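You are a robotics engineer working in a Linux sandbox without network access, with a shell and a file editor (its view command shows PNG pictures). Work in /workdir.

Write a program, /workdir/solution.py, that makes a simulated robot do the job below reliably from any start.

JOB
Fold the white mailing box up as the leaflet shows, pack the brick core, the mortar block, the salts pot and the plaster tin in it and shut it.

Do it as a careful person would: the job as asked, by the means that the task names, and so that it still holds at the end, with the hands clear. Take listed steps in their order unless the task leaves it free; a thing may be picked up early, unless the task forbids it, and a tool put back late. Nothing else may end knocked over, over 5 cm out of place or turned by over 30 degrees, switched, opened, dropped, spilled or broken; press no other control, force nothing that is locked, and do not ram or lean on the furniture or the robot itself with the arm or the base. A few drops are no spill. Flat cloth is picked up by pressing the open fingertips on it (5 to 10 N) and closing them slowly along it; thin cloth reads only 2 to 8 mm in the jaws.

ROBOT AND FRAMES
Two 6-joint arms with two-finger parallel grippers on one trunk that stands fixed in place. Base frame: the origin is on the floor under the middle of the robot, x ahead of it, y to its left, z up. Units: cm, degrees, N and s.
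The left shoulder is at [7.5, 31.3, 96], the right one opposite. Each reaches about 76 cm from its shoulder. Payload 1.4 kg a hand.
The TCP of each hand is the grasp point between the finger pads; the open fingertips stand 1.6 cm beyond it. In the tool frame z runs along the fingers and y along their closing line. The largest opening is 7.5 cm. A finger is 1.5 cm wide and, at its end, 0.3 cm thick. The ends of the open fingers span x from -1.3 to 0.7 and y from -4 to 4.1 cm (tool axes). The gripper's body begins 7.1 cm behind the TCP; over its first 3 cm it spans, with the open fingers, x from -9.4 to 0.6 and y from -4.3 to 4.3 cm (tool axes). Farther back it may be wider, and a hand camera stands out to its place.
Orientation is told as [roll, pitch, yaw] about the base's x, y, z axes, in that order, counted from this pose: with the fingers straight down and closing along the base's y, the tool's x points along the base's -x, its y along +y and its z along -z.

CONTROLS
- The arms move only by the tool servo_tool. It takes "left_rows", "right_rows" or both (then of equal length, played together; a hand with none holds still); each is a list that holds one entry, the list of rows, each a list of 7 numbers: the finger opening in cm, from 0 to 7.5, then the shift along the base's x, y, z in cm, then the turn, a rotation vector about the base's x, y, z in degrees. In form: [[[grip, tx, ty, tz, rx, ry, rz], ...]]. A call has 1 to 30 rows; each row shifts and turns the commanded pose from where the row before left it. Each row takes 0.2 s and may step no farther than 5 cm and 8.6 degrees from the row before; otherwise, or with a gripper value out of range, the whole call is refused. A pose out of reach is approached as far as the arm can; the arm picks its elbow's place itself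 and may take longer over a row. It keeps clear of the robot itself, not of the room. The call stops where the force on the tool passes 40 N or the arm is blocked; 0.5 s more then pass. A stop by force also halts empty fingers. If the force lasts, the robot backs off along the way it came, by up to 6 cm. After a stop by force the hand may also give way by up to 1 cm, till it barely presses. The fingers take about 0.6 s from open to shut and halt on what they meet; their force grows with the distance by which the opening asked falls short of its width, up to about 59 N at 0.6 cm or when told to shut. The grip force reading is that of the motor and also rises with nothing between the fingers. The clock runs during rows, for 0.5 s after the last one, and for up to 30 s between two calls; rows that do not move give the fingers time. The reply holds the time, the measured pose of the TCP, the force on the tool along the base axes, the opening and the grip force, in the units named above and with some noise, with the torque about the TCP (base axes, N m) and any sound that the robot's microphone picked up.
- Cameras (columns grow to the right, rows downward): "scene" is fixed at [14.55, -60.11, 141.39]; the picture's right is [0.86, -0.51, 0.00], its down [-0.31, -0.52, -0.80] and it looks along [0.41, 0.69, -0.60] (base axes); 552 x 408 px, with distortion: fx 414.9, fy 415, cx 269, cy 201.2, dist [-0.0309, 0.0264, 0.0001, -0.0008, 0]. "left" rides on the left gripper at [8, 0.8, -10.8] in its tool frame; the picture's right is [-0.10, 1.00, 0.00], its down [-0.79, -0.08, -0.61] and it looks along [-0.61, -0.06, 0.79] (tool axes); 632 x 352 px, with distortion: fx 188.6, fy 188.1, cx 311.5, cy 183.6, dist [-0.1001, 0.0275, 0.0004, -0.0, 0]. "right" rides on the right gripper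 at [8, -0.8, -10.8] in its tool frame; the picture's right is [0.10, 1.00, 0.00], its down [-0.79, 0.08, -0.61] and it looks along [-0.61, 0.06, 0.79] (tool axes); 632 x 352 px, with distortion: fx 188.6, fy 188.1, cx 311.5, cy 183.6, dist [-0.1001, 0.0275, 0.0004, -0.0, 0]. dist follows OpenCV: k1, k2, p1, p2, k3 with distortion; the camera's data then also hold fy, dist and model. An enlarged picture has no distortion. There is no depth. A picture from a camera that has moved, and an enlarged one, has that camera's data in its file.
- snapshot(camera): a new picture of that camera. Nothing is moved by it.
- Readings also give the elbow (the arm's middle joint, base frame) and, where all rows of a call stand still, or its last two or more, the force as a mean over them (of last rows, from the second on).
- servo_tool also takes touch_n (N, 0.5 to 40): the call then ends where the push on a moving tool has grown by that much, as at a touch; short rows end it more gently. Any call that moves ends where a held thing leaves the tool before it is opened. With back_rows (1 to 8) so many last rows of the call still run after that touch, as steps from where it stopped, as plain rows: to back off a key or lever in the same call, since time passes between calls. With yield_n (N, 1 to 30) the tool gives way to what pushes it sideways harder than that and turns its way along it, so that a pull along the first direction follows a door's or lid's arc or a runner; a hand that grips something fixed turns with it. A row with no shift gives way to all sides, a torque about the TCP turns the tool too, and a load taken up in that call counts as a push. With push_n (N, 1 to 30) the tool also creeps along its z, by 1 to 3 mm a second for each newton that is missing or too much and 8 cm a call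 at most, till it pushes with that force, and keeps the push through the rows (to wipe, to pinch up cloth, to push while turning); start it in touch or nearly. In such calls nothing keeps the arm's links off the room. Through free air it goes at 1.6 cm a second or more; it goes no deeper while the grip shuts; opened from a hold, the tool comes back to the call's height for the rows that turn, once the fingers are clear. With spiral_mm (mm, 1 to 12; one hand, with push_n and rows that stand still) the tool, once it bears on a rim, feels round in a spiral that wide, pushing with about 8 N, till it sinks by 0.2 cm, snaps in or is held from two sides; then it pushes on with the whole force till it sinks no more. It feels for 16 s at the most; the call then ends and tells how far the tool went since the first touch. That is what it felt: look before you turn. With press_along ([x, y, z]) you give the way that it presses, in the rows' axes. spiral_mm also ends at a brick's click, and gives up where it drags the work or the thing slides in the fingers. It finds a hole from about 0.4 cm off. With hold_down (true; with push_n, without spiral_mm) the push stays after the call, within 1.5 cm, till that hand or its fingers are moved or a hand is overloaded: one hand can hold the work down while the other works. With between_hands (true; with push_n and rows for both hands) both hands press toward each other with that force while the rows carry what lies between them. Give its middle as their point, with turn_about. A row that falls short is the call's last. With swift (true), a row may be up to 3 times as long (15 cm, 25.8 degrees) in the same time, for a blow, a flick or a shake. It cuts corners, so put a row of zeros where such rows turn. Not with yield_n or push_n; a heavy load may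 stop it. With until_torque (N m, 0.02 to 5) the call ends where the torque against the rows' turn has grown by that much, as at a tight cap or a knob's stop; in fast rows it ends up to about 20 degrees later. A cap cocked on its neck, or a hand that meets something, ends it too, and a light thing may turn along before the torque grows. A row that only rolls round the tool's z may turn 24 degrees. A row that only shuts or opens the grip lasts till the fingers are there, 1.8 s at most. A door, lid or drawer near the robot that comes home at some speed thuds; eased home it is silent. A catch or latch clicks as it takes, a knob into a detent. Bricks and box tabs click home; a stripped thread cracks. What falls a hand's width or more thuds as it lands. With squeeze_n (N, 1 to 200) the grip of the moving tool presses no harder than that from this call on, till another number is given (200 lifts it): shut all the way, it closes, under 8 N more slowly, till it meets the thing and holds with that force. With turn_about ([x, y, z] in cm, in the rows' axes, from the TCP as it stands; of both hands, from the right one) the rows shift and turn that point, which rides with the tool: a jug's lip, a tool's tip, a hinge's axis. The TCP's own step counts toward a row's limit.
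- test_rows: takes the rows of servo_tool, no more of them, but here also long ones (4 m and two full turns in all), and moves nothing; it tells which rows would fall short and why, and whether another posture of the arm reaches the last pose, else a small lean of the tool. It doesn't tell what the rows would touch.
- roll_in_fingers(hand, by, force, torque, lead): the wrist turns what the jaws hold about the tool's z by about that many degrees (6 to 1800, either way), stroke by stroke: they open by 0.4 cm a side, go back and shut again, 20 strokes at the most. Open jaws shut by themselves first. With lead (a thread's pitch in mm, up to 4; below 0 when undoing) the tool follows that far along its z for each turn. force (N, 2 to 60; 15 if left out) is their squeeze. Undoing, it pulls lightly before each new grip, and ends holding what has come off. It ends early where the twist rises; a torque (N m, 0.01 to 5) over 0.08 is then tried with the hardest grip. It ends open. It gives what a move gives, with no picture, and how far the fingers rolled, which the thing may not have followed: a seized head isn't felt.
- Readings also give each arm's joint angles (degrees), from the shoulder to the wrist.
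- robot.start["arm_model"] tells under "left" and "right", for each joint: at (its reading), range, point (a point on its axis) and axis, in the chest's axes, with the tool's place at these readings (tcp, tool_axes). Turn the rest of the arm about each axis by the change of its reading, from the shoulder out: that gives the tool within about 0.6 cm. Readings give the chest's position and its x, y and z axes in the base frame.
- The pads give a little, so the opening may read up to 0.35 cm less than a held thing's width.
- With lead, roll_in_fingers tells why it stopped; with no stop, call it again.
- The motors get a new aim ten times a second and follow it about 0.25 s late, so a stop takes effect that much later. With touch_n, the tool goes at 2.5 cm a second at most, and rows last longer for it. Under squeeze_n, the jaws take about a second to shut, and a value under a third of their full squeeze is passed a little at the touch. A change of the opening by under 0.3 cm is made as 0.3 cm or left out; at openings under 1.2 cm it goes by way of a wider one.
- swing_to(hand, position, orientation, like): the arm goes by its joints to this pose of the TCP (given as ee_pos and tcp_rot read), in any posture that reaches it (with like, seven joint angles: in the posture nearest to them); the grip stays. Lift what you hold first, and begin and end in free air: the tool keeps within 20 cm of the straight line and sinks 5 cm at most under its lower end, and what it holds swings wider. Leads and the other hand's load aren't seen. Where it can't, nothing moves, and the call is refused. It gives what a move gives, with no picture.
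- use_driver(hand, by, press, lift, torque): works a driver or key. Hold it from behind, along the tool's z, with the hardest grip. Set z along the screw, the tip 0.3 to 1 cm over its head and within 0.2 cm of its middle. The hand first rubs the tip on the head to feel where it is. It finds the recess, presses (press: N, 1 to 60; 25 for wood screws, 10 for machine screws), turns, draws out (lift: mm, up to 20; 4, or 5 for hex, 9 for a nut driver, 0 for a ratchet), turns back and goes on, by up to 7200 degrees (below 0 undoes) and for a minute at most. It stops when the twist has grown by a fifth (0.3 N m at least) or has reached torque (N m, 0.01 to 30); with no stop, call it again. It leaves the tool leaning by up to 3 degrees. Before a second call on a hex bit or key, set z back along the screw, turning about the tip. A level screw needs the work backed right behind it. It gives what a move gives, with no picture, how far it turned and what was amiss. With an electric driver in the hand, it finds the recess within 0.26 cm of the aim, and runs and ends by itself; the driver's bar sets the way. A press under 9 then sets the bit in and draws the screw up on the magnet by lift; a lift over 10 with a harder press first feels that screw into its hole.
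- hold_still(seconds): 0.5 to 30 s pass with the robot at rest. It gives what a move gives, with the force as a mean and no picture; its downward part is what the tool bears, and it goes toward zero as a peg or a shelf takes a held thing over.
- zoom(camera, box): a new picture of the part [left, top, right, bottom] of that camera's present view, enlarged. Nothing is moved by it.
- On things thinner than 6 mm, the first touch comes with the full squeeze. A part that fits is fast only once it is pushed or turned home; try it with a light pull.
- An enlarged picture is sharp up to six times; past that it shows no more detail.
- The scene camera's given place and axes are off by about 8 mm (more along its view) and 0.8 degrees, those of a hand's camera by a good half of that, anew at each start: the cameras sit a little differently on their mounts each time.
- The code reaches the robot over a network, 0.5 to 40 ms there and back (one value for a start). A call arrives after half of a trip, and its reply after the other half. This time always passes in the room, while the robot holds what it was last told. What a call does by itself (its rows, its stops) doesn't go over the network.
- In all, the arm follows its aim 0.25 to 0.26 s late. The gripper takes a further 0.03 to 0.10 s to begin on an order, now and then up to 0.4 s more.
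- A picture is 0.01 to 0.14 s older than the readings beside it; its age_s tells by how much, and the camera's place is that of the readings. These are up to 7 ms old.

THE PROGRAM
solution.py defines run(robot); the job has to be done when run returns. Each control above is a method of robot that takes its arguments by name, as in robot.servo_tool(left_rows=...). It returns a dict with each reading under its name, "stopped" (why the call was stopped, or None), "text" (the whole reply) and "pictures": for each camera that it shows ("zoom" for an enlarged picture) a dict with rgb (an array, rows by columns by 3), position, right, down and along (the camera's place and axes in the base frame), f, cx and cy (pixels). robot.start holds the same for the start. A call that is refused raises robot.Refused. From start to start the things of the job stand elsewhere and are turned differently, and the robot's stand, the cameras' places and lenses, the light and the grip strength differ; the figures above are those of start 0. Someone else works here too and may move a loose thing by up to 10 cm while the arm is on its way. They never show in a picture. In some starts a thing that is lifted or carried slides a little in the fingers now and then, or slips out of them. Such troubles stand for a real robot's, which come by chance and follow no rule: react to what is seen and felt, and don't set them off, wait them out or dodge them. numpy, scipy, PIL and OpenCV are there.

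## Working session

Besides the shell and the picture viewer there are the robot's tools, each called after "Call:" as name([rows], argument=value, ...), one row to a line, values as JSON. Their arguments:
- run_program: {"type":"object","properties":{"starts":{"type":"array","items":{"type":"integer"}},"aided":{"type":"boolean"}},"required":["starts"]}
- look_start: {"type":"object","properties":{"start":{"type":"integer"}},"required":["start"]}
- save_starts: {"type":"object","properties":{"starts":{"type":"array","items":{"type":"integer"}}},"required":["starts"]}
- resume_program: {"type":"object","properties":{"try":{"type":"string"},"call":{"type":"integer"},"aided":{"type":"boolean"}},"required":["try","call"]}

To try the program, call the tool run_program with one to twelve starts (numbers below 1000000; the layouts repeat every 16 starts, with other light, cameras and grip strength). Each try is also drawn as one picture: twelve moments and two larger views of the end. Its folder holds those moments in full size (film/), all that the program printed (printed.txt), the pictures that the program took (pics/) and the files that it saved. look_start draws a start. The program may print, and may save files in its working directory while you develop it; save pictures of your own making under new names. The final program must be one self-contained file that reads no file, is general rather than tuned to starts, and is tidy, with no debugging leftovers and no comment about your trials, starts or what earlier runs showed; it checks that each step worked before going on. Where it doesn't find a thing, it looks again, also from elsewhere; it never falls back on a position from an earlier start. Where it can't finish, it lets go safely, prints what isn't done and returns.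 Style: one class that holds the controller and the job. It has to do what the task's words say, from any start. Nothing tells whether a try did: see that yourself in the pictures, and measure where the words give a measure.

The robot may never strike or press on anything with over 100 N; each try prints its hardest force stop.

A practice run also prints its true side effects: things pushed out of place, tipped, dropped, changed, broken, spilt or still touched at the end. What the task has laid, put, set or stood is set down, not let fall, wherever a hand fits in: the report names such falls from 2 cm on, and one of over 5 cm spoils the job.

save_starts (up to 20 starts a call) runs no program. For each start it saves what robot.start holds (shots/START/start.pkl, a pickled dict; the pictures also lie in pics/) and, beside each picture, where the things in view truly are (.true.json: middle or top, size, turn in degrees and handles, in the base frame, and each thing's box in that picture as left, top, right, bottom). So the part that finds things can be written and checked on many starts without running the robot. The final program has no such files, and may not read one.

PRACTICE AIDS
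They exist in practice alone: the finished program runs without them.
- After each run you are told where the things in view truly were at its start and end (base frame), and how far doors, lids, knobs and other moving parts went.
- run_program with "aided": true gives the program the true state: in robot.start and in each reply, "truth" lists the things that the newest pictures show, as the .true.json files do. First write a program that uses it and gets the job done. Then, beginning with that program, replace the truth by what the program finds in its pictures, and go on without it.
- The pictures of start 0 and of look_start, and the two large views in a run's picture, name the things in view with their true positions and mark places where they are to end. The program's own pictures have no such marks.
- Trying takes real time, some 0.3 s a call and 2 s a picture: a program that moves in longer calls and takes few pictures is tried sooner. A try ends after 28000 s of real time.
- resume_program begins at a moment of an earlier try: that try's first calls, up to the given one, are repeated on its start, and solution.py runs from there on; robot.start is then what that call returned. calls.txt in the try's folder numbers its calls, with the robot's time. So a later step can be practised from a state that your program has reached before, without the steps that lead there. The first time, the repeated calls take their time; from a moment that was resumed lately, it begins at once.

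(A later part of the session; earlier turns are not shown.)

```bash
cd /workdir; cat src/d_ways.py
```

```text
    # ------------------------------------------------------------ families of hand paths

    def angle(self, name):
        return self.box[CREASE[name]]

    def on_card(self, name, u, v, box=None):
        R, origin = box_frames(self.box if box is None else box)
        return origin[NAMES.index(name)] + apply(R[NAMES.index(name)], vec(u, v, HALF))

    def hinge(self, name, box=None):
        """A crease's middle, its direction, and the panel's outward and inner directions at any angle."""
        box = (self.box if box is None else box).copy()
        box[CREASE[name]] = 0
        R, origin = (part[NAMES.index(name)] for part in box_frames(box))
        out, up = R @ (*PANELS[name].outward, 0), R[:, 2]
        return (origin + R @ (*PANELS[name].hinge, 0), np.cross(up, out),
                lambda a: times(cos(a), out) + times(sin(a), up),
                lambda a: times(cos(a), up) - times(sin(a), out))

    def pressing(self, us, vs, force, brace=(0, 0)):
        """Press the box's floor down on the table with the open fingertips, braced against a push along it."""
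        def build(a):
            R = turn(UP, a["heading"]) @ DOWN @ turn(Y, a["lean"])
            p = self.on_card("base", a["u"], a["v"]) - TIP * R[..., 2] + times(0.65 * np.abs(R[..., 2, 0]), UP)
            back = unit(2 * UP - R[..., 2])
            ways = [Way(p + 7.5 * back, R, 6.0), Way(p + 0.8 * back, R, 6.0, step=2, touch=("base",)),
                    Way(p, R, 6.0, times(a["effort"], push), step=0.6, touch=("base",))]
            return ways, (a["lean"] / 70) ** 2 + 8 * (1 - a["effort"])

        push = turn(UP, self.box[5]) @ (*brace, -force)
        return build, dict(u=us, v=vs, heading=(-180, 180), lean=(-45, 28), effort=(0.8, 1))

    def chain(self, name):
        """The widths of the panels from a wall's crease to its free edge, and their slopes against the first."""
        if name == "front":
            return np.array([5.48, 0.63, 5.32]), np.cumsum([0, self.angle("top"), self.angle("inner")])
        return np.array([5.47]), np.zeros(1)

    def prying(self, side):
        """Lift a wall off the table by the friction of one fingertip against its edge."""
        def build(a):
            middle, along, out, inner = self.hinge(side)

            def way(t, beyond=0.0, rise=0.0, lifting=0.0, share=0.0, **more):
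                aim = 84 + 0.6 * t
                facing = axes(np.cross(inner(aim), -out(aim)), inner(aim), -out(aim)) @ turn(Y, a["slant"])
                p = middle + times(a["place"], along) + (5.47 + beyond) * out(t)
                p = p + times(0.65 * np.abs(sin(a["slant"])) - HALF + 0.03 + rise, inner(t))
                return Way(p - apply(facing, (0, -2, TIP)), facing @ turn(UP, 180 * (a["flip"] > 0)), 4,
                           lifting * inner(t) - 9.3 * share * out(t), **more)

            ways = [way(0, 0.6, 5), way(0, 0.6, 0.7, step=2), way(0, 0.6, 0, -5, step=0.3),
                    way(0, 0.6, 0, -5, 0.6), way(0, 0, 0, -3, 1, step=0.25)]
            ways += [way(t, 0, 0, 4.5 * min(t / 15, 1), np.interp(t, (25, 45), (1, 0.7)), step=0.8,
                         box=self.folded(**{side: t}), touch=NAMES) for t in np.linspace(0, 50, 7)[1:]]
            ways += [ways[-1]._replace(p=ways[-1].p + 1.0 * out(50), force=NONE)]
            ways += [ways[-1]._replace(p=ways[-1].p + 2 * out(50) + 3 * UP, step=2)]
            return ways, (a["slant"] / 35) ** 2 + (a["place"] / 12) ** 2

        return build, dict(place=(-4.5, 4.5), slant=(-35, 35), flip=(-1, 1))

    def pushing(self, name, places, angle, moment, deep=2.0, last_depth=2.0):
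        """Fold a raised wall on: the shut fingers lift its edge and then slide down behind it."""
        def build(a):
            middle, along, out, inner = self.hinge(name)
            first, (spans, bends) = self.angle(name), self.chain(name)
            radius, ahead = length(spans @ out(bends)), atan(spans @ sin(bends), spans @ cos(bends))
            twist = turn(Y, a["slant"]) @ turn(UP, a["spin"])
            flat = np.abs(cos(a["spin"]))
            ways = []
            plain = min(angle, 135)
            for t in [*np.linspace(first, plain, 3 + int((plain - first) / 10)), *np.arange(angle, plain, -4)[::-1]]:
                chord, slope = t + ahead, t + bends[-1]
                aim = 90 - a["lean"] + a["follow"] * (t - first) / (angle - first)
                R = axes(np.cross(inner(aim), -out(aim)), inner(aim), -out(aim)) @ twist
                steep = aim + 10 * flat - slope
                lowest = 0.65 * np.abs(R[..., 2, 0]) + 0.3 * np.abs(R[..., 2, 1])
                room = np.clip(radius * sin(min(first + ahead, 60)) - 0.5, 0.6, deep)
                depth = np.interp(steep, (-5, 25), (last_depth, room))
                depth = np.minimum(depth, radius * sin(min(chord, 60)) - 0.1 - lowest)
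                touching = np.maximum(aim, slope)
                proud = 0.65 * np.abs(dot(R[..., 0], inner(touching))) + 0.3 * np.abs(dot(R[..., 1], inner(touching)))
                tip = middle + times(a["place"], along) + radius * out(chord) - times(depth, out(touching))
                tip = tip - times(HALF + proud + 0.12 * depth * flat * (steep > 5), inner(touching))
                bite = np.tan(np.radians(np.clip(steep - 25, 0, 60)))
                lever = radius - depth * (steep < 0)
                force = times(moment * np.interp(t, (45, 90, 135, 150), (1, 0.72, 0.72, 2.4)) / lever,
                              inner(chord) - times(bite + np.interp(t, (55, 85, 135, 152), (0, 0.15, 0.25, 0.2)), out(chord)))
                riding = {n: -3 * max(t - 136, 0) for n in NAMES if "ear" in n and PANELS[n].parent == name and t > 135}
                ways.append(Way(tip - TIP * R[..., 2], R, 0, force, step=0.7, box=self.folded(**{name: t}, **riding),
                                touch=(name, "top", "inner")[:len(spans)], loose=times(steep < 5, out(slope))))
            clear = ways[0]._replace(p=ways[0].p + 1.0 * out(0), force=NONE, step=2)
            ways = [clear._replace(p=clear.p - 5 * clear.R[..., 2], touch=()), clear, ways[0]._replace(force=NONE)] + ways
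            sprung = max(0.55 * angle, first)
            back = min(ways[3:], key=lambda way: abs(way.box[CREASE[name]] - sprung))
            ways.append(back._replace(p=back.p - 0.7 * inner(sprung) + 0.7 * UP, force=NONE, step=1))
            ways.append(ways[-1]._replace(p=ways[-1].p + 5 * UP, step=2.5))
            heel = dot(apply(R, (-0.7, 0, -0.7)), inner(angle))
            return ways, ((a["slant"] / 70) ** 2 + ((a["lean"] - 25) / 45) ** 2 + ((aim - 100) / 70) ** 2
                          + ((a["place"] - np.mean(places)) / 15) ** 2 + (angle > 120) * unease(-8 * (heel + 0.35)))

        return build, dict(place=places, slant=(-45, 45), spin=(-10, 190), lean=(-10, 35), follow=(-20, 50))

    def gripping(self, name, us, vs, headings, stages, force=NONE, wide=4.0, spare=()):
        """Pinch a panel and take it through these states of the box. The heading is the fingers' on the flat card."""
        def build(a):
            boxes = stages()
            z = vec(cos(a["heading"]), sin(a["heading"]), 0)
            y = times(np.sign(a["flip"] + 1e-9), UP)
            grasp, at = axes(np.cross(y, z), y, z), vec(a["u"], a["v"], 0) - TIP * z

            def way(box, gap, back=0.0, **more):
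                R, origin = (part[NAMES.index(name)] for part in box_frames(box))
                return Way(origin + apply(R, at - back * z), R @ grasp, gap, box=box, touch=(name,) + spare, **more)

            ways = [way(boxes[0], wide, 6.5), way(boxes[0], wide, step=1.5), way(boxes[0], 0, step=1)]
            ways += [way(box, 0, force=force, step=1.5) for box in boxes[1:]]
            ways += [way(boxes[-1], 0), way(boxes[-1], 2.5, step=1), way(boxes[-1], 2.5, 6.5, step=2)]
            return ways, ((a["heading"] - np.mean(headings)) / 70) ** 2 + ((a["u"] - np.mean(us)) / 10) ** 2

        return build, dict(u=us, v=vs, heading=headings, flip=(-1, 1))

    def handling(self, stages, force=NONE):
        """Take the tray through these states by its double wall."""
        return self.gripping("front", (-5, 5), (-10.2, -10.2), (55, 125), stages, force, spare=("top", "inner"))

    def towing(self, side, stages):
        """Take the box through these states by a side wall."""
        s = PANELS[side].outward[0]
        return self.gripping(side, (13.2 * s, 13.2 * s), (-4, 4), (55 + 90 * s, 125 + 90 * s), stages)

    def clamping(self):
        """Hold the tray down by its double wall."""
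        build, ranges = self.handling(lambda: [self.box] * 2, -8 * UP)

        def hold(a):
            ways, dislike = build(a)
            return ways[:4], dislike

        return hold, ranges

    def tipped(self, crease, angle):
        """States of the box as a crease is bent by tipping the tray up about it and setting it down again."""
        def state(by, bent):
            box = self.folded(**{crease: max(by, bent)})
            box[3] -= by * PANELS[crease].outward[1]
            box[:3] += self.hinge(crease)[0] - self.hinge(crease, box)[0]
            return box

        return ([state(t, self.angle(crease)) for t in np.linspace(0, angle, 9)]
                + [state(t, 0.55 * angle) for t in np.linspace(angle, 0, 5)[1:]])

    def bowing(self, side):
        """Tip the tray forward by the front end of a side wall."""
        s = PANELS[side].outward[0]
        return self.gripping(side, sorted((12.0 * s, 12.4 * s)), (-5.5, -4), sorted((90 + 75 * s, 90 + 135 * s)),
                             lambda: self.tipped("front", 56), -11 * UP)

    def winging(self, name, raised, angle=157):
        """Roll a wing over on to the lid, which is held higher by so much."""
        def stages():
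            first, back, flap = max(self.angle(name), 25), self.angle("back"), self.angle("flap")
            boxes = [self.folded(**{name: first})]
            boxes += [self.folded(back=back + raised, flap=flap + min(0, 120 - t), **{name: t})
                      for t in [*np.linspace(first, angle, 6), 120, 94]]
            return boxes + [self.folded(back=back + 4, **{name: 94})]

        s = PANELS[name].outward[0]
        return self.gripping(name, sorted((13.1 * s, 13.6 * s)), (23.4, 23.9), (-125 - 15 * s, -55 - 15 * s), stages,
                             wide=6.5, spare=("flap", "lid"))

    def flapping(self, raised, angle=113):
        """Bend the flap only so far that it will still press against the front wall from inside."""
        def stages():
            back = self.angle("back")
            first, last = self.box, self.folded(back=back + raised, flap=angle)
            return [first + t * (last - first) for t in np.linspace(0, 1, 7)] + [
                self.folded(back=back + by, flap=t) for by, t in ((raised, 85), (9, 69), (-1, 67))]

        return self.gripping("flap", (-6, 6), (30, 30.4), (-145, -35), stages)

    def viewing(self, hand, target, heights, shunned=()):
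        """Hold the camera over a point, with the wrist unlike it was before."""
        def build(a):
            R = turn(vec(a["about x"], a["about y"], 0)) @ turn(UP, a["heading"]) @ DOWN
            p = target + vec(a["x"], a["y"] * np.sign(MOUNT[hand][1]), a["z"])
            at, axis = self.camera_mount[hand]
            facing = dot(apply(R, unit(axis[:, 2] - 0.25 * axis[:, 1])), unit(target - p - apply(R, at)))
            joints = arm_joints(hand, p, R)
            alike = sum(np.exp(-length((joints[..., 3:] - wrist) / (25, 25, 60)) ** 2 / 2) for wrist in shunned)
            return [Way(p, R, self.now[hand].gap)], alike + 3 * (1 - facing) + np.maximum(42 - joints[..., 2], 0) / 10

        return build, {"x": (-14, 6), "y": (-5, 16), "z": heights, "about x": (-35, 35), "about y": (-35, 35),
                       "heading": (-180, 180)}

    def carrying(self, name, spot):
        """Take a sample from where it is and set it down on this spot of the box's floor."""
        place, heading = self.places[name], self.headings[name]

        def build(a):
            askew = ((a["heading"] - heading + 45) % 90 - 45) * (name in SQUARE)
            wide = SIZES[name][0] * (cos(askew) + np.abs(sin(askew))) + 1.4
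            R = turn(UP, a["heading"]) @ DOWN @ turn(Y, a["lean"])
            turned = turn(UP, a["turn"]) @ R
            take = np.append(place[:2], TABLE + 2.0) + 0 * R[..., 2]
            at = vec(spot[0] + a["u"], spot[1] + a["v"])
            put = self.on_card("base", at[..., 0], at[..., 1]) + 2.0 * UP
            ways = [Way(take + 4 * UP - 3 * R[..., 2], R, OPEN), Way(take, R, OPEN, step=1.5, touch=(name,)),
                    Way(take, R, 0, touch=(name,)), Way(take + 3 * UP, R, 0, step=1.5, touch=(name,))]
            ways = [way._replace(fixed=True) for way in ways]
            ways += [Way(put + 7 * UP, turned, 0), Way(put + 1 * UP, turned, wide, step=1.5),
                     Way(put, turned, wide, -3 * UP, step=0.5), Way(put + 8 * UP, turned, wide, step=2)]
            return ways, ((a["lean"] / 50) ** 2 + (a["turn"] / 300) ** 2 + (askew / 15) ** 2 + (a["u"] ** 2 + a["v"] ** 2) / 4
                          + sum(unease(3 * (length(at - other) - 5.2)) for other in self.packed.values()))

        return build, dict(heading=(-180, 180), lean=(-50, 35), turn=(-150, 150), u=(-0.6, 0.6), v=(-0.4, 0.8))

    def seating(self):
        """Pinch the double wall and rock inwards, which shears the inner wall down into its slots."""
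        def build(a):
            middle, along, out, inner = self.hinge("front")
            tip = middle + times(a["place"], along) + 3.7 * out(90) + 0.3 * inner(90)

            def way(aim, gap, rise=0.0, **more):
                R = axes(np.cross(inner(aim), -out(aim)), inner(aim), -out(aim)) @ turn(Y, a["slant"])
                return Way(tip + rise * UP - TIP * R[..., 2], R @ turn(UP, 180 * (a["flip"] > 0)), gap,
                           touch=("front", "top", "inner"), **more)

            ways = [way(90, 3.5, 6), way(90, 1.6, step=1), way(90, 0, step=0.5)]
            ways += [way(aim, 0, force=-10 * UP, step=0.5) for aim in (90, 105, 120)]
            return ways + [way(110, 3.5, step=1), way(110, 3.5, 6)], (a["slant"] / 30) ** 2 + (a["place"] / 6) ** 2

        return build, dict(place=(-4, 4), slant=(-25, 25), flip=(-1, 1))

    def poking(self, name, angle):
        """Swing an ear in with the shut fingers, low down, so that its wall is hardly pushed."""
        def build(a):
            middle, along, out, inner = self.hinge(name)
            first = self.box[CREASE[name]]
            along = along * np.sign(along[2])
            finger = BALLS[FROM_TIP < 4.3, 1:4] - (0, 0, TIP)
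            ways, dislike = [], (a["about x"] ** 2 + a["about y"] ** 2) / 60 ** 2
            for t in np.linspace(first, angle, 10):
                heading = a["heading"] + a["follow"] * (t - first) * np.cross(out(0), inner(0))[2]
                R = turn(vec(a["about x"], a["about y"], 0)) @ turn(UP, heading) @ DOWN
                facing = unit(inner(t) * (1, 1, 0))
                proud = dot(apply(R[..., None, :, :], finger), facing) + RADIUS[FROM_TIP < 4.3]
                shank, proud = proud.max(-1), proud[..., finger[:, 2] > -1.2].max(-1)
                dislike = dislike + np.maximum(shank - 1.1, 0) / 4 + (t < 55) * np.maximum(shank - proud - 0.1, 0)
                p = middle - np.interp(t, (50, 90), (1.85, 1.3)) * along + 4.4 * out(t) - times(proud + HALF, facing)
                ways.append(Way(p - TIP * R[..., 2], R, 0, np.interp(t, (30, 90), (1.7, 1.1)) * facing, step=0.9,
                                box=self.folded(**{name: t}), touch=(name,)))
            clear = ways[0]._replace(p=ways[0].p - (1.4 + 4 * length(along[:2])) * unit(inner(first) * (1, 1, 0)),
                                     force=NONE, step=2, touch=())
            ways = [clear._replace(p=clear.p + 5.5 * UP), clear] + ways
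            back = min(ways[2:], key=lambda way: abs(way.box[CREASE[name]] - 0.6 * angle))
            ways.append(back._replace(p=back.p - 1.2 * inner(0.6 * angle), force=NONE, step=1))
            ways.append(ways[-1]._replace(p=ways[-1].p + 5.5 * UP, step=2.5))
            return ways, dislike

        return build, {"about x": (-35, 35), "about y": (-35, 35), "heading": (-180, 180), "follow": (0, 0.8)}

    def rolling(self):
        """Tip the inner wall over with one finger and squeeze it home against the other, right down at the floor."""
        def build(a):
            middle, along, out, inner = self.hinge("front")
            first, bent = self.angle("front"), self.angle("top") + self.angle("inner")
            foot = middle + times(a["place"], along)

            def way(tip, finger, aim, gap, force, front, top, t):
                facing = axes(np.cross(inner(aim), -out(aim)), inner(aim), -out(aim)) @ turn(Y, a["slant"])
                return Way(tip - apply(facing, (0, finger * gap / 2, TIP)), facing @ turn(UP, 180 * (a["flip"] > 0)), gap, force,
                           step=0.6, box=self.folded(front=front, top=top, inner=t - top), touch=("front", "top", "inner"))

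            # A wall that already overhangs the ears is first stood up from behind, or it would drag them along.
            overhangs = bent > 80
            if overhangs:
                ways = [way(foot + 3.9 * out(front) - 0.25 * inner(front), -1, aim, gap, force * inner(front), front,
                            self.angle("top"), bent)
                        for front, aim, gap, force in ((first, 57, OPEN, 0.5), (first / 2 + 44, 60, OPEN, 2), (89, 65, 6.2, 3.5))]
                clear = ways[0]._replace(p=ways[0].p - 0.7 * inner(first), force=NONE, step=2)
                hover, stages = clear.p + 6 * out(first), [(89, bent + 4, 3)]
            else:
                ways, stages = [], [(first, bent, 0.5), (first / 2 + 43, bent + 2, 1)]
            stages += [stage for stage in ((92, 8, 2), (94, 25, 3.3), (93, 45, 3.5), (91, 65, 3.5), (89, 80, 4), (88, 88, 4.5),
                                           (88, 100, 5.5), (88, 112, 6), (88, 122, 6), (89, 132, 6), (90, 145, 6), (90, 157, 6),
                                           (90, 180, 6)) if stage[1] > bent + 5]
            for front, t, force in stages:
                top = min(0.8 * t, 85)
                crest = foot + 5.48 * out(front) + 0.63 * out(front + top)
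                reach = np.interp(t, (112, 145, 157, 180), (3.8, 5.2, 5.3, 4.9))
                tip = crest + reach * out(front + t) - (HALF + 0.3 * max(cos(t), 0)) * inner(front + t)
                slack = np.interp(t, (120, 160), (0.3 if overhangs else 1.0, 0))
                ways.append(way(tip + times(0.65 * np.abs(sin(a["slant"])) * sin(min(t, 90)), UP), 1,
                                90 - np.interp(t, (0, 80), (1, 0)) * (a["lean"] - 24) - np.interp(t, (80, 122, 132, 157), (24, 22, 19, 0)),
                                0.9 + reach * sin(t) + slack if overhangs or t > 115 else OPEN,
                                force * inner(min(front + t + 13 * (t > 75), 197)), front, top, t))
            if not overhangs:
                clear = ways[0]._replace(p=ways[0].p + 2.5 * out(0), force=NONE, step=2)
                hover = clear.p + 4 * UP
            ways = [clear._replace(p=hover, touch=()), clear] + ways
            ways.append(ways[-1]._replace(gap=3.0, force=NONE))
            ways.append(ways[-1]._replace(p=ways[-1].p + 8 * UP, step=2))
            return ways, (a["slant"] / 28) ** 2 + ((a["lean"] - 25) / 40) ** 2 + (a["place"] / 10) ** 2

        return build, dict(place=(-5, 5), slant=(-30, 30), flip=(-1, 1), lean=(10, 35))

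    def shutting_stages(self):
        """States of the box as the lid is swept over (9), the flap tucked in (8) and the lid pressed home (3)."""
        first, flap = self.angle("back") + self.angle("lid"), self.angle("flap")
        stages = [(t, flap) for t in (*np.linspace(first, max(first, 90), 5), *np.linspace(max(first, 90), 150, 5)[1:])]
        stages += [(150, flap)] * 3 + [(150, flap + 15), (149, 100), (150, 116), (159, 114), (167, 110)]
        stages += [(170, 96), (176, 92), (181, 90)]
        return [self.folded(back=max(min(t, 90) - self.angle("lid") * (t < 90), self.angle("back")),
                            lid=max(t - 90, self.angle("lid")), flap=folded) for t, folded in stages]

    def closing(self):
        """Sweep the lid over with one finger and press it home, while the other finger backs the box."""
        def build(a):
            boxes = self.shutting_stages()
            along, out, inner = self.hinge("back")[1:]
            first = self.angle("back") + self.angle("lid")
            start = np.clip((19.8 * sin(min(first, 60)) - 1) / 0.85, 1, 5)
            ways = []
            for i, box in enumerate(boxes):
                t = box[CREASE["back"]] + box[CREASE["lid"]]
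                depth = np.interp(t, (first, first + 25), (0, -0.8)) + start + np.interp(t, (90, 135), (0, 9.6 - start))
                aim = np.interp(t, (30, 70), (1, 0)) * (38 - a["lean"]) + np.interp(i, (6, 8, 9, 10, 14, 19), (52, 74, 74, 52, 52, 64))
                facing = axes(np.cross(inner(aim), -out(aim)), inner(aim), -out(aim)) @ turn(Y, a["slant"])
                touching = np.maximum(t, aim + 11)
                tip = self.on_card("lid", a["place"], 27.46, box) - HALF * inner(t) - times(depth, out(touching))
                proud = 0.65 * np.abs(sin(a["slant"])) * sin(touching - aim) + 0.3 * np.abs(cos(touching - aim))
                tip = tip - times(HALF + proud, inner(touching))
                behind = (self.on_card("back", 0, 12, box) - tip) @ out(0) + 0.35 + 0.4 * np.abs(sin(a["slant"]))
                gap = 0 if i < 9 else OPEN if i < 11 else behind / sin(aim)
                ways.append(Way(tip - apply(facing, vec(0, gap / 2, TIP)), facing @ turn(UP, 180 * (a["flip"] > 0)), gap,
                                np.interp(t, (90, 135, 152, 168, 181), (1.2, 2, 2.5, 4.5, 9)) * inner(t)
                                - np.interp(i, (11, 14, 17, 19), (0, 2, 2, 0)) * out(0), step=1,
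                                box=box, touch=("lid", "flap", "back", "back ear+", "back ear-")))
            clear = ways[0]._replace(p=ways[0].p + 1.5 * out(0), force=NONE, step=2)
            ways = [clear._replace(p=clear.p - 7 * clear.R[..., 2]), clear, ways[0]._replace(force=NONE)] + ways
            ways.append(ways[-1]._replace(p=ways[-1].p + 1 * UP + 0.7 * out(0), force=NONE, step=0.25))
            ways.append(ways[-1]._replace(p=ways[-1].p + 6 * UP + 5 * out(0), step=2))
            return ways, (a["slant"] / 40) ** 2 + ((a["lean"] - 45) / 30) ** 2 + (a["place"] / 5) ** 2

        return build, dict(place=(-4, 4), slant=(-30, 30), flip=(-1, 1), lean=(35, 55))

    def tucking(self):
        """Keep the box from sliding while its lid is swept over, then push the flap in behind the front wall."""
        def build(a):
            boxes = self.shutting_stages()
            middle, along, out, inner = self.hinge("front")
            aim = a["aim"]
            R = axes(np.cross(inner(aim), -out(aim)), inner(aim), -out(aim)) @ turn(Y, a["slant"])
            R = R @ turn(UP, 180 * (a["flip"] > 0))

            def against(point, normal, box, room=0.0, force=NONE, **more):
                proud = np.abs(normal @ R) @ (0.65, 0.3, 0)
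                return Way(point + times(2 * HALF + proud + room, normal) - TIP * R[..., 2], R, 0, force,
                           box=box, touch=("front", "inner", "top", "flap"), **more)

            def on_flap(box, *more):
                trailing = box.copy()
                trailing[CREASE["lid"]] -= np.clip(box[CREASE["back"]] + box[CREASE["lid"]] - 150, 0, 4)
                root, low = (self.on_card("flap", 0, v, trailing) for v in (27.46, 30.5))
                share = np.clip((root[2] - TABLE - 6.9) / (root[2] - low[2]), 0.2, 1)
                normal = -box_frames(trailing)[0][NAMES.index("flap")][:, 2]
                return against(root + share * (low - root) + self.on_card("base", a["place"], 0) - self.on_card("base", 0, 0), normal, box, *more, step=0.6)

            wall = self.on_card("front", a["place"], -9.7)
            ways = [against(wall + 6 * UP, out(0), None, 2), against(wall, out(0), None, 1.5, step=2)]
            ways += [against(wall, out(0), box, step=0.4) for box in boxes[:1] + boxes[:9]]
            ways += [against(wall + 4 * UP, out(0), boxes[9], 3.5, step=2), on_flap(boxes[10], 1.5), on_flap(boxes[11])]
            ways += [on_flap(box, 0, -force * out(0)) for box, force in zip(boxes[12:18], (1.5, 3, 3.5, 3.5, 3.5, 2))]
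            ways += [against(wall + 6 * UP, out(0), box, room, step=1) for box, room in zip(boxes[18:], (1.5, 3))]
            ways += [ways[-1], ways[-1]._replace(p=ways[-1].p + 3 * UP, step=2)]
            return ways, (a["place"] / 4) ** 2 + (a["slant"] / 60) ** 2 + ((aim - 48) / 30) ** 2

        return build, dict(place=(-3, 3), aim=(35, 60), slant=(-40, 40), flip=(-1, 1))
```

```bash
cd /workdir; cat src/c_see.py; cat src/z_dev.py
```

```text
    # ------------------------------------------------------------ seeing

    def photograph(self, camera, close=False):
        """A new picture with the arms' readings at that time. A close one of the scene shows only the box."""
        if close and camera == "scene":
            whole = dict(self.robot.start["pictures"]["scene"], camera=camera)
            points = edges_of(self.box)[::4, None] + 4 * np.vstack([np.eye(3), -np.eye(3)])
            pixels = project(whole, *self.camera_pose(whole), points).reshape(-1, 2)
            corners = np.clip([pixels.min(0), pixels.max(0)], 0, whole["rgb"].shape[1::-1])
            picture = self.call("zoom", camera=camera, box=corners.astype(int).ravel().tolist())["pictures"]["zoom"]
        else:
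            picture = self.call("snapshot", camera=camera)["pictures"][camera]
        picture = dict(picture, camera=camera, joints={hand: self.read_joints(hand) for hand in HANDS},
                       gaps={hand: self.reading[hand + "_finger_gap"] for hand in HANDS}, shake=0.3)
        if camera in HANDS:
            (eye, view), (at, axis) = stated_pose(picture), self.camera_mount[camera]
            R = view @ axis.T
            q = arm_joints(camera, eye - R @ at, R)
            picture["joints"][camera] = q - LINK_GIVE * joint_load(camera, q, self.now[camera].force)
            picture["shake"] = 1 + length(self.now[camera].force) / 5
        return self.develop(picture)

    def develop(self, picture):
        """Add the colours against the table's, and a tint: 0 on white card in light or shade, 1 on what is brown."""
        height, width = picture["rgb"].shape[:2]
        lens = np.array([[picture["f"], 0, picture["cx"]], [0, picture.get("fy", picture["f"]), picture["cy"]], [0, 0, 1]])
        pixels = vec(*np.meshgrid(np.arange(0, width, COARSE), np.arange(0, height, COARSE))) + (COARSE - 1) / 2
        rays = cv2.undistortPoints(pixels.reshape(-1, 1, 2), lens, np.array(picture.get("dist", np.zeros(5)), float))
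        rays = unit(vec(*rays[:, 0].T, 1))
        eye, view = self.camera_pose(picture)
        hidden = self.behind_arms(picture, eye, rays @ view.T).reshape(pixels.shape[:2])
        rgb = cv2.GaussianBlur(picture["rgb"].astype(np.float32), (0, 0), 0.8)
        rgb[hidden.repeat(COARSE, 0).repeat(COARSE, 1)[:height, :width]] = np.nan
        colour = np.log(rgb + 3) @ np.array([[1 / 3, 1, 1], [1 / 3, 0, -2], [1 / 3, -1, 1]], np.float32)
        bare = (np.abs(landing(eye, rays @ view.T)[:, :2] - (52, 0)) < (24, 52)).all(1)
        table = sample_all(colour, pixels.reshape(-1, 2)[bare & np.isinf(cast(box_frames(self.box), eye, rays @ view.T))])
        table = table[np.isfinite(table[:, 0])]
        if picture["camera"] not in self.table_hue and len(table) > 500:
            warm = table[:, 1] > np.percentile(table[:, 1], 75) - 0.1
            self.table_hue[picture["camera"]] = np.median(table[warm, 1:], 0)
        hue = self.table_hue.get(picture["camera"], np.array([np.nan] * 2))
        colour -= (np.median(np.append(table[length(table[:, 1:] - hue) < 0.06, 0], 4.5)), *hue)
        colour[rgb[..., 2] > 245, 1:] = -0.29, -0.02  # what is overexposed counts as white
        tint = np.clip((colour[..., 1] + 0.24) / 0.14, 0, 1)
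        return dict(picture, colour=colour, tint=tint, rays=rays, ray_tint=sample(tint, pixels).ravel())

    def camera_pose(self, picture, state=None):
        state = self.state if state is None else state
        camera = picture["camera"]
        if camera == "scene":
            eye, view = stated_pose(picture)
            return eye + state[..., SCENE][..., :3], turn(state[..., SCENE][..., 3:]) @ view
        errors = state[..., ARM[camera]]
        p, R = self.true_pose(camera, picture["joints"][camera], errors)
        at, axis = self.camera_mount[camera]
        return p + apply(R, at + errors[..., 16:19]), R @ turn(errors[..., 19:22]) @ axis

    def behind_arms(self, picture, eye, rays):
        """Which rays pass through or close by an arm."""
        hidden = np.zeros(rays.shape[:-1], bool)
        for hand in HANDS:
            balls = self.balls(self.true_links(hand, picture["joints"][hand]), picture["gaps"][hand]) - eye
            own = hand == picture["camera"]
            shown = (LINK == 3) & ~CAMERA_BALLS & (FROM_TIP < 12) if own else LINK >= 0
            radius = RADIUS[shown] + (0.7 if own else 1.0 + 0.06 * FROM_TIP[shown])
            along = np.maximum(rays @ balls[shown].T, 0)
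            hidden |= (dot(balls[shown], balls[shown]) - along ** 2 < radius ** 2).any(-1)
        return hidden

    def on_bare_table(self, eye, rays):
        """Which rays would meet nothing but the table if the box weren't there."""
        spots = landing(eye, rays)
        return ((spots[..., 0] > self.nearest - 7) & (np.abs(spots[..., 1]) < 55)
                & ((spots - self.leaflet[1]) @ self.leaflet[0][:, 0] < -1))

    def outline(self, picture, eye, view, frames, which=slice(None)):
        """Where the picture should show the card against the table, or a brown cut edge."""
        owner = EDGE_OWNER[which]
        points = apply(frames[0][owner], EDGE_POINTS[which]) + frames[1][owner]
        outward, normal, sight = apply(frames[0][owner], EDGE_OUTWARD[which]), frames[0][owner, :, 2], unit(points - eye)
        away = unit(np.cross(np.cross(outward, normal), sight))
        away *= np.where(dot(away, outward) < 0, -1, 1)[:, None]
        pixels = project(picture, eye, view, points)
        size = 0.05 / (length(project(picture, eye, view, points + 0.05 * away) - pixels) + 1e-9)
        far = cast(frames, eye, unit(points + times(np.outer((0, -1, 1), 2 * size + 0.25), away) - eye))
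        (inside, outside), bare = np.isfinite(far[1:]), self.on_bare_table(eye, sight)
        brown = FLUTED[which] & (dot(outward, sight) < -0.3)
        rise, fall = inside & (brown | bare & ~outside), outside & (brown | bare & ~inside)
        half = HALF * np.abs(dot(away, normal))
        half = np.where(rise & fall, np.maximum(half, 0.8 * size), np.where(brown, half, -half))
        keep = (rise | fall) & (far[0] > length(points - eye) - 0.1) & (size < 0.6)
        keep &= np.isfinite(sample(picture["tint"], pixels))
        return Outline(*(part[keep] for part in (points, away, size, owner, rise * 1.0, fall * 1.0, half)))

    @staticmethod
    def contrast(picture, eye, view, edge, marks, span):
        """How clearly the tint changes as the outline says, at these distances from it."""
        at = marks + np.stack([-edge.half - span, -edge.half + span, edge.half - span, edge.half + span])[..., None]
        tint = sample(picture["tint"], project(picture, eye, view, edge.points[:, None] + times(at, edge.away[:, None])))
        rise, fall = np.array([edge.rise, edge.fall])[..., None] / (edge.rise + edge.fall)[:, None]
        return np.nan_to_num(rise * (tint[1] - tint[0]) + fall * (tint[2] - tint[3]))

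    def edge_rows(self, picture, state, jolt, shrink):
        """Find the outline near where the state puts it: offsets, their slopes in the state, reach, panels."""
        steps = np.vstack([state, state + 1e-3 * np.eye(len(state))[:BOX.start]])
        eyes, views = self.camera_pose(picture, steps)
        spins = np.vstack([np.radians(rotvec(views[1:] @ views[0].T)) / 1e-3, np.zeros((3, 3)), np.radians(np.eye(3))])
        shifts = np.vstack([(eyes[1:] - eyes[0]) / 1e-3, np.eye(3), np.zeros((3, 3))])
        eye, view = eyes[0] + jolt[:3], turn(jolt[3:]) @ views[0]
        frames = box_frames(state[BOX])
        points, away, size, owner, *_ = edge = self.outline(picture, eye, view, frames)
        by_camera = -(away @ shifts.T + np.cross(points - eye, away) @ spins.T)
        hinges = apply(frames[0], np.array([[*p.hinge, 0] for p in PANELS.values()])) + frames[1]
        folds = apply(frames[0], np.cross([[*p.outward, 0] for p in PANELS.values()], UP))
        whole = turn(UP, state[BOX][5])
        by_pose = np.radians(np.cross(points - state[BOX][:3], away) @ whole)
        by_crease = np.radians(dot(np.cross(folds, points[:, None] - hinges), away[:, None])) * MOVES[owner]
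        slopes = np.hstack([by_camera[:, :-6], away, by_pose, by_crease, by_camera[:, -6:]])
        doubt = np.sqrt(dot(slopes[:, :-6] @ self.spread, slopes[:, :-6]) + slopes[:, -6:] ** 2 @ shake(picture) ** 2) / size
        reach = np.maximum(np.minimum(2.5 * doubt, 36) * shrink, 3)
        marks = np.linspace(-1, 1, 49) * (reach * size)[:, None]
        contrast = self.contrast(picture, eye, view, edge, marks, np.maximum(0.8, reach / 20) * size)
        best = (contrast * np.exp(-0.5 * np.linspace(-1, 1, 49) ** 2)).argmax(1)
        rows = np.arange(len(best))
        found = (contrast[rows, best] > 0.18) & (best > 0) & (best < 48)
        return marks[rows, best], slopes, reach, size, found, owner

    def fit(self, pictures):
        """Refine the whole state on the card's outline."""
        count = len(self.state)
        size_all = count + 6 * len(pictures)
        prior = np.zeros((size_all, size_all))
        prior[:count, :count] = np.linalg.inv(self.spread)
        prior[count:, count:] = np.diag(np.concatenate([shake(picture) for picture in pictures]) ** -2.0)
        change = np.zeros(size_all)
        for shrink in (1, 1, 0.7, 0.5, 0.35, 0.25, 0.15, 0.1, 0, 0):
            parts = []
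            for i, picture in enumerate(pictures):
                own = slice(count + 6 * i, count + 6 * i + 6)
                offset, slopes, *rest = self.edge_rows(picture, self.state + change[:count], change[own], shrink)
                wide = np.zeros((len(offset), size_all))
                wide[:, :count], wide[:, own] = slopes[:, :count], slopes[:, count:]
                parts.append((offset, wide, *rest))
            offset, slopes, reach, size, found, owner = (np.concatenate(part) for part in zip(*parts))
            noise = np.hypot(reach * size / 5, 0.05)
            step = np.zeros(size_all)
            for _ in range(5):
                weight = found / (1 + ((offset - slopes @ step) / noise) ** 2) / (2.5 * noise) ** 2
                known = prior + slopes.T @ (slopes * weight[:, None])
                step = np.linalg.solve(known, slopes.T @ (weight * offset) - prior @ change)
            change += step
        matched = found & (np.abs(offset - slopes @ step) < 1.2 * size + 0.1)
        hits, misses = (np.bincount(owner[which], minlength=len(NAMES)) for which in (matched, ~matched))
        return Belief(self.state + change[:count], np.linalg.inv(known)[:count, :count], hits, misses)

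    def match(self, views, pivot, ranges, count):
        """The shift and turn with which some weighted points pick up the most of their pictures' maps."""
        poses = [self.camera_pose(picture) for picture, *_ in views]

        def cost(a):
            R, offset = slid(pivot, vec(a["x"], a["y"], 0), a["turn"])
            return -sum(np.nan_to_num(sample(image, project(picture, *pose, points @ inverse(R) + offset[:, None])))
                        @ weights for (picture, image, points, weights), pose in zip(views, poses))

        worst, best = self.search(cost, dict(zip(("x", "y", "turn"), ranges)), count, 7, [(0, 0, 0)], 0.02)
        return -worst, vec(best["x"], best["y"], 0), best["turn"]

    def locate(self, pictures, shift, heading, count):
        """Find the box within these bounds of where it was, by the contrast across its silhouette."""
        views, depths = [], np.array([-3, -1, 1, 3]) * (0.25 + shift / 25)
        for picture in pictures:
            edge = self.outline(picture, *self.camera_pose(picture), box_frames(self.box))
            rim = np.flatnonzero((edge.rise > edge.fall) & (edge.size < 0.3))[::5]
            points = edge.points[rim, None] + times(depths, edge.away[rim, None])
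            views.append((picture, picture["tint"] - 0.5, points.reshape(-1, 3), np.tile(np.sign(depths), len(rim))))
        score, shift, angle = self.match(views, self.box, [(-shift, shift)] * 2 + [(-heading, heading)], count)
        self.box[POSE] += *shift[:2], angle
        return score

    def scan(self, pictures, name, angles):
        """How well the pictures agree with each of these angles of a crease, in about square cm."""
        moving = moved_by(name)
        states = [box_frames(self.folded(**{name: angle})) for angle in angles]
        swept = np.concatenate([edges_of(self.folded(**{name: angle}))[moving[EDGE_OWNER]] for angle in angles[::4]])
        middle = (swept.min(0) + swept.max(0)) / 2
        scores = np.zeros(len(angles))
        for picture in pictures:
            eye, view = self.camera_pose(picture)
            rays, tint = picture["rays"] @ view.T, picture["ray_tint"]
            keep = np.isfinite(tint) & (length(np.cross(middle - eye, rays)) < length(swept - middle).max() + 1)
            keep[keep] = np.isinf(cast(states[0], eye, rays[keep], np.flatnonzero(~moving)))
            area = (COARSE * length(middle - eye) / picture["f"]) ** 2 * picture["rays"][:, 2] ** 3
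            gain = (area * ((1 - tint) * self.on_bare_table(eye, rays) - tint))[keep]
            for i, frames in enumerate(states):
                scores[i] += gain @ np.isfinite(cast(frames, eye, rays[keep], np.flatnonzero(moving)))
                edge = self.outline(picture, eye, view, frames, FLUTED)
                clear = self.contrast(picture, eye, view, edge, np.array([-0.15, 0, 0.15]), 1.2 * edge.size).max(1)
                scores[i] += (np.minimum(clear, 0.6) - 0.2) @ (edge.rise * edge.fall) * 2
        return scores

    @staticmethod
    def whiteness(picture):
        bright, warm, _ = np.moveaxis(picture["colour"], -1, 0)
        return np.clip(4 * bright - 1, 0, 1) * np.clip(-10 * warm - 0.5, 0, 1) - 0.5

    def find_card(self, picture):
        """Find the flat card anywhere on the table. Tells whether it was found."""
        points = grid(np.arange(-18, 19, 2.0), np.arange(-22, 36, 2.0), TABLE)
        views = [(picture, self.whiteness(picture), points, np.where(panel_at(points) < 0, -1.0, 1.0))]
        _, shift, heading = max((self.match(views, TABLE * UP, [(25, 65), (-20, 20), (first, first + 60)], 200)
                                 for first in range(-180, 180, 60)), key=lambda found: found[0])
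        for index, value, doubt in ((0, shift[0], 1.5), (1, shift[1], 1.5), (5, heading, 3)):
            self.expect(index, value, doubt)
        self.nearest = shift[0] - 8
        fit = self.fit([picture])
        self.note("card", fit.hits.sum(), fit.misses.sum())
        if fit.hits.sum() < max(120, 2.5 * fit.misses.sum()):
            return False
        self.state, self.spread = fit[:2]
        return True

    def find_leaflet(self, picture):
        """Find the leaflet on its stand behind the card. Tells whether it was found."""
        slope, top = unit(np.array(LEAFLET) * (1, 0, 1)), np.hypot(*LEAFLET[::2])
        plan = grid(np.linspace(-1, 1, 9), np.linspace(-1, 1, 9))
        plan = plan[np.abs(plan).max(1) == 1]
        depths = np.array([-3, -1, -0.4, 0.4, 1, 3])
< truncated lines 228-251 >
...okes - times(np.array([0, height])[:, None, None], UP)
            probe = times(np.maximum(span, 1.2 * length(top - eye) / picture["f"])[:, None], normal)
            step = np.tanh(np.nan_to_num(length((colour(rims + probe) - colour(rims - probe)) / (0.4, 0.2, 0.15))))
            near = dot(normal, rims[1] - eye) < 0
            sharp = np.where(near, (step[0] + step[1]) / 2, step[0]).mean(1)
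            wrong = (colour(top[:, None] + 0.72 * spokes) - COLOURS[name]) / (0.35 * np.abs(COLOURS[name]) + (0.2, 0.04, 0.03))
            alike = np.nan_to_num(np.exp(-dot(wrong, wrong) / 2)).mean(1)
            open_view = cast(box_frames(self.box), eye, unit(top - eye)) > length(top - eye)
            possible = (self.leaflet_room(top) > 1) & (self.doubled() | (panel_at(self.on_floor(top)) < 0))
            return -sharp * np.minimum(2 * alike, 0.7 + 0.3 * alike) * open_view * possible

        ranges = {"x": middle[0] + np.array([-1, 1]) * reach[0], "y": middle[1] + np.array([-1, 1]) * reach[1],
                  "heading": (-50, 50)}
        seeds = grid(np.arange(*ranges["x"], 1.2), np.arange(*ranges["y"], 1.2), 0)
        best = seeds[cost(dict(zip(ranges, seeds.T)), 0.8).argmin()]
        worst, best = self.search(cost, {**ranges, "x": best[0] + np.array([-2, 2]), "y": best[1] + np.array([-2, 2])}, 200, 6, finest=0.1)
        self.note("sample", name, picture["camera"], -worst, best)
        if worst > -0.5:
            return False
        self.places[name], self.headings[name] = vec(best["x"], best["y"], TABLE + height / 2), best["heading"]
        return True

    def doubt(self, shift=0.0, heading=0.0, **creases):
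        """Admit that the box may have slid, turned or folded."""
        for index, amount in [(0, shift), (1, shift), (5, heading)] + [(CREASE[n], a) for n, a in creases.items()]:
            self.spread[BOX.start + index, BOX.start + index] += amount ** 2

    def expect(self, index, value, doubt):
        """Set one value of the box's state anew, given by its index or its crease's name."""
        i = BOX.start + CREASE.get(index, index)
        self.state[i] = value
        self.spread[i, :] = self.spread[:, i] = 0
        self.spread[i, i] = doubt ** 2

    def interpret(self, pictures, guesses):
        """The belief that explains the pictures best, starting from guesses at some creases, the likeliest first."""
        prior = self.state.copy(), self.spread.copy()

        def consider(angles, doubt, pose=None, moved=False):
            self.state, self.spread = prior[0].copy(), prior[1].copy()
            for name, angle in angles.items():
                self.expect(name, angle, doubt * (2 if "ear" in name and angle < 0 else 1))
            if pose is not None:
                self.box[POSE] = pose
                self.doubt(0.7, 2)
            if moved:
                self.locate(pictures, 13, 30, 400)
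                self.locate(pictures, 2, 6, 150)
            return self.fit(pictures)

        def better(old, new):
            return max(old, new, key=lambda fit: 0.3 * fit.hits.sum() - fit.misses.sum() + 10 * (fit is old))

        best = consider(guesses[0], 3)
        for guess in guesses:
            if any(amiss(best, moved_by(name), 0.3) for name in guess) or "inner" in guess and best.hits[moved_by("inner")].sum() < 25:
                best = better(best, consider(guess, 8))
        for guess in guesses:
            if amiss(best, CARD, 0.6):
                best = better(best, consider(guess, 5, prior[0][BOX][POSE], True))
        for name in NAMES:
            if name in guesses[0] and name != "top" and amiss(best, moved_by(name), 0.5):
                self.state = best.state.copy()
                angles = np.arange(0 if PANELS[name].parent == "base" else -42, 140, 6)
                found = {other: self.angle(other) for other in guesses[0]}
                found[name] = angles[self.scan(pictures, name, angles).argmax()]
                best = better(best, consider(found, 5, self.box[POSE]))
        self.state, self.spread = prior
        return best

    def look(self, cameras=CAMERAS):
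        """Refine the state before a move. If the pictures don't fit, look for the box with all cameras."""
        pictures = [self.photograph(camera, True) for camera in cameras]
        belief, pose = self.fit(pictures), self.box[POSE]
        if amiss(belief, CARD, 0.6):
            pictures += [self.photograph(camera) for camera in CAMERAS if camera not in cameras]
            belief = self.interpret(pictures, [{}])
        self.adopt(belief)
        if (np.abs(self.box[POSE] - pose) > (2, 2, 7)).any():
            raise Setback("the box isn't where it was")

    def adopt(self, belief):
        if not amiss(belief, CARD, 1.5):
            self.state, self.spread = belief[:2]

    def check(self, angles=(), shares=(1, 0.5, 0), others=()):
        """See how far the creases have gone towards these angles. The first of them has to be seen well."""
        angles = dict(angles)
        if self.clicks >= 2:
            angles, others = {name: angle for name, angle in angles.items() if name not in LOCKED}, ()
            for name, angle in LOCKED.items():
                self.expect(name, angle, 0.7)
        guesses = [{name: share * angle + (1 - share) * self.angle(name) for name, angle in angles.items()}
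                   for share in (shares if angles else (0,))] + list(others)
        main = moved_by(next(iter(angles), "base"))
        flat = box_frames(self.box)[0][:, 2, 2] > 0.995
        self.doubt(**{NAMES[k]: 0.5 if flat[k] else 2 for k in CARD[1:] if self.clicks < 2 or NAMES[k] not in LOCKED})
        for attempt in range(4):
            if attempt:
                self.peer(main, attempt)
            self.doubt(0.5, 2)
            belief = self.interpret([self.photograph(camera, True) for camera in CAMERAS], guesses)
            self.adopt(belief)
            self.note("seen", belief, main)
            if belief.hits[main].sum() >= 15 and not amiss(belief, main, 0.6) and not amiss(belief, CARD, 0.7):
                return
        if amiss(belief, CARD, 1.5):
            raise Unfinished("the box can't be made out")

    @contextmanager
    def folding(self, *others, **angles):
        """After a move, whether it went well or not, check whether some creases have gone to these angles or others."""
        shares = 1, 0.5, 0
        try:
            yield
        except Setback as setback:
            self.note("setback", setback)
            self.let_go()
            shares = shares[::-1]
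        self.check(angles, shares, others)



# ================= development harness =================
import os, pickle, time, traceback, sys
np.set_printoptions(precision=2, suppress=True, linewidth=220)
import types
_m = types.ModuleType('solmod'); sys.modules['solmod'] = _m; _m.Way = Way; Way.__module__ = 'solmod'
LIVE = 'runs' in os.getcwd()
def LOG(*a):
    if LIVE:
        with open('log.txt', 'a') as f: print(*a, file=f)
    else: print(*a, flush=True)
def DUMP(name, x):
    if LIVE:
        with open(name, 'ab') as f: pickle.dump(x, f)
def START(): return int(os.getcwd().split('start')[-1].split('_')[0]) if LIVE else int(os.environ.get('START', 0))
PART = {'front wall': 'front', 'wall top': 'top', 'inner wall': 'inner', 'back wall': 'back', 'lid': 'lid', 'lid flap': 'flap'}
for _w, _t in (('right', '+'), ('left', '-')):
    PART.update({_w + ' side': 'side' + _t, _w + ' front ear': 'front ear' + _t, _w + ' back ear': 'back ear' + _t, _w + ' lid wing': 'wing' + _t})
SHORT = {n: n.replace('front ear', 'fe').replace('back ear', 'be').replace('side', 's').replace('wing', 'w') for n in NAMES}
class Proxy:
    def __init__(s, r, calls=0):
        s.r = r; s.start = r.start; s.Refused = r.Refused; s.calls = calls; s.moves = 0; s.truth = {}; s.age = {}; s.absorb(r.start)
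    def absorb(s, rep):
        T = rep.get('truth') or []
        if isinstance(T, dict): T = T['things']
        T = {t['name'].replace('white mailing box ', ''): t for t in T}
        s.age.update({k: s.moves for k in T}); s.truth.update(T)
    def __getattr__(s, n):
        def f(**k):
            s.calls += 1; s.moves += n not in ('snapshot', 'zoom'); rep = getattr(s.r, n)(**k); s.absorb(rep)
            for l in rep.get('text', '').split('\n'):
                if any(w in l.lower() for w in ('sound', 'heard', 'click', 'thud', 'out of reach')): LOG(f'   ## c{s.calls}', l[-100:])
            if rep.get('stopped'): LOG(f'   ## c{s.calls} stopped', rep['stopped'])
            return rep
        return f
    def angles(s): return {PART[k]: t['now'] for k, t in s.truth.items() if k in PART and s.age.get(k) == s.moves}
    def text(s, full=False):
        b = s.truth.get('white mailing box')
        if not b: return ''
        now = {SHORT[PART[k]]: round(t['now']) for k, t in sorted(s.truth.items()) if k in PART}; now['at'] = '%.1f,%.1f,%.0f/%s' % (*b['centre'][:2], b['yaw'], b['tilt'])
        old = s.__dict__.setdefault('shown', {k: 0 for k in SHORT.values()})
        new = {k: v for k, v in now.items() if full and v or (v != old.get(k) if k == 'at' else abs(v - old.get(k, 0)) > 1)}; old.update(new)
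        return ' '.join(f'{k}={v}' for k, v in new.items())
def fmt(x):
    if isinstance(x, Plan): return f'{x.cost:.1f} ' + ' '.join(h[0] + fmt(v) for h, v in x.settings.items()) + (' SLIDE' + fmt(x.slide) if x.slide else '')
    if isinstance(x, dict): return '{' + ' '.join(f'{k}:{fmt(v)}' for k, v in x.items()) + '}'
    return f'{x:.2g}' if isinstance(x, float) and abs(x) < 10 else f'{x:.0f}' if isinstance(x, float) else str(x)
class Done(Exception): pass
class Dev(BoxPacker):
    count = 0
    def note(s, *a):
        if a[0] == 'try': return
        if a[0] == 'seen':
            b, main = a[1:]
            T = s.robot.angles(); box = b.state[BOX]
            names = [n for n, m in zip(NAMES, main) if m and n != 'base'] if not main.all() else []
            wrong = [n for n in T if abs(T[n] - box[CREASE[n]]) > (6 if n not in ('top', 'inner') else 15)]
            t = s.robot.truth.get('white mailing box')
            pose = ''
            if t and s.robot.age['white mailing box'] == s.robot.moves and abs((box[5] - t['yaw'] + 180) % 360 - 180) > 3: pose = f' YAW OFF {box[5]:.0f}/{t["yaw"]:.0f}'
            LOG(f' c{s.robot.calls} seen {b.hits[main].sum()}-{b.misses[main].sum()} all {b.hits.sum()}-{b.misses.sum()}', *(f'{SHORT[n]}={box[CREASE[n]]:.0f}' for n in names[:3]),
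                *(f'WRONG {SHORT[n]}={box[CREASE[n]]:.0f}/{T[n]:.0f}' for n in wrong), pose)
            return
        if a[0] == 'sample':
            t = s.robot.truth.get(a[1])
            a = a[:4] + (f"{a[4]['x']:.1f},{a[4]['y']:.1f},{a[4]['heading']:.0f}",) + ((f"true {t['centre'][0]:.1f},{t['centre'][1]:.1f},{t['yaw']:.0f}",) if t else ())
        LOG(f' c{s.robot.calls}', *map(fmt, a))
    def follow(s, paths, **k):
        super().follow(paths, **k)
        for h in paths:
            if s.now[h].step >= 2 and not s.now[h].force.any() and length(s.miss(h)) < 0.7:
                t = s.robot.text()
                if t: LOG(f"   . c{s.robot.calls} {h[0]} |", t)
                continue
            LOG(f"   . c{s.robot.calls} {h[0]} z{(lambda p, R: p[2] + TIP * R[2, 2] - TABLE)(*s.true_pose(h)):.1f}", *np.round(turn(UP, -s.box[5]) @ s.miss(h), 1), 'F', *np.round(turn(UP, -s.box[5]) @ s.felt(h), 1), *(['g', s.reading[h + '_finger_gap']] if s.now[h].gap or s.held[h] else []), '|', s.robot.text())
    def send(s, aims, **k):
        try: return super().send(aims, **k)
        finally: s.record()
    def record(s):
        box = s.box.copy()
        for k, t in s.robot.truth.items():
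            if k in PART: box[CREASE[PART[k]]] = t['now']
        rec = dict(call=s.robot.calls, box=box, truth=dict(s.robot.truth), hands={})
        for h in HANDS:
            q = s.read_joints(h); F = s.felt(h)
            rec['hands'][h] = (*s.true_pose(h, q - LINK_GIVE * joint_load(h, q, F)), s.reading[h + '_finger_gap'], F, s.now[h].p, s.now[h].R, s.now[h].gap)
        DUMP('rec.pkl', rec)
    def develop(s, p):
        s.__dict__.setdefault('raw', []).append(dict(p, rgb=cv2.imencode('.png', p['rgb'])[1]))
        return super().develop(p)
    def event(s, kind, before, **more):
        DUMP('looks.pkl', dict(kind=kind, call=s.robot.calls, pictures=s.__dict__.pop('raw', []), before=before, state=s.state.copy(), spread=s.spread.copy(), mount=s.camera_mount,
             truth=dict(s.robot.truth), angles=s.robot.angles(), packed=dict(s.packed), places=dict(s.places), leaflet=s.leaflet, nearest=s.nearest, hues=dict(s.table_hue), clicks=s.clicks, **more))
    def interpret(s, pictures, guesses):
        s.guesses = guesses
        return super().interpret(pictures, guesses)
    def adopt(s, belief):
        before = s.state.copy(), s.spread.copy()
        super().adopt(belief)
        g = s.__dict__.pop('guesses', None)
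        if amiss(belief, CARD, 0.6): LOG(f' c{s.robot.calls} POOR FIT {belief.hits.sum()}-{belief.misses.sum()}')
        s.event('look' if g is None else 'check', before, expected=g and g[0], guesses=g, belief=belief[:])
    def find_sample(s, picture, name, *a):
        found = super().find_sample(picture, name, *a)
        if 'raw' in s.__dict__: s.event('things', (s.state.copy(), s.spread.copy()))
        return found
    def mark(s, text):
        LOG(f'== {s.count} {text} call {s.robot.calls} t={s.reading["clock"]:.0f} cpu={time.process_time():.0f}')
    def survey(s):
        if not s.count:
            s.mark('survey'); super().survey(); s.count = 1
    def attempt(s, step, name):
        s.old_truth = s.robot.truth
        if LIVE: pickle.dump((s.robot.calls, {k: v for k, v in s.__dict__.items() if k not in ('robot', 'load', 'raw')}, dict(s.robot.start)), open(f'state{s.count}.pkl', 'wb'))
        if s.count >= CONFIG.get('until', 999) or step == CONFIG.get('before') or s.tries[step, name] >= CONFIG.get('tries', 99): raise Done
        s.mark(f'{step} {name}' + (f' AGAIN{s.tries[step, name] + 1}' if s.tries[step, name] else ''))
        s.count += 1
        if 'exp' in CONFIG and step == CONFIG['at']:
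            G = dict(globals()); exec(open('/workdir/' + CONFIG['exp']).read(), G); G['experiment'](s); raise Done
        super().attempt(step, name)
def run(robot):
    src = CONFIG.get('resume', {}); src = src.get(START()) if isinstance(src, dict) else src
    if src and robot.start.get('clock', 1) > 0.01:
        calls, D, start = pickle.load(open(f'/workdir/runs/{src}.pkl', 'rb'))
        job = Dev.__new__(Dev); job.__dict__.update(D); job.robot = Proxy(robot, calls); job.robot.truth = {**job.old_truth, **job.robot.truth}; job.robot.start = start; job.load = None
    else: job = Dev(Proxy(robot))
    try: job.do_job()
    except Done: LOG('STOPPED BY HARNESS')
    except Exception: LOG(traceback.format_exc()[-700:])
    job.mark('end'); LOG('LEFT', len(job.steps_left()), job.robot.text(True))
```

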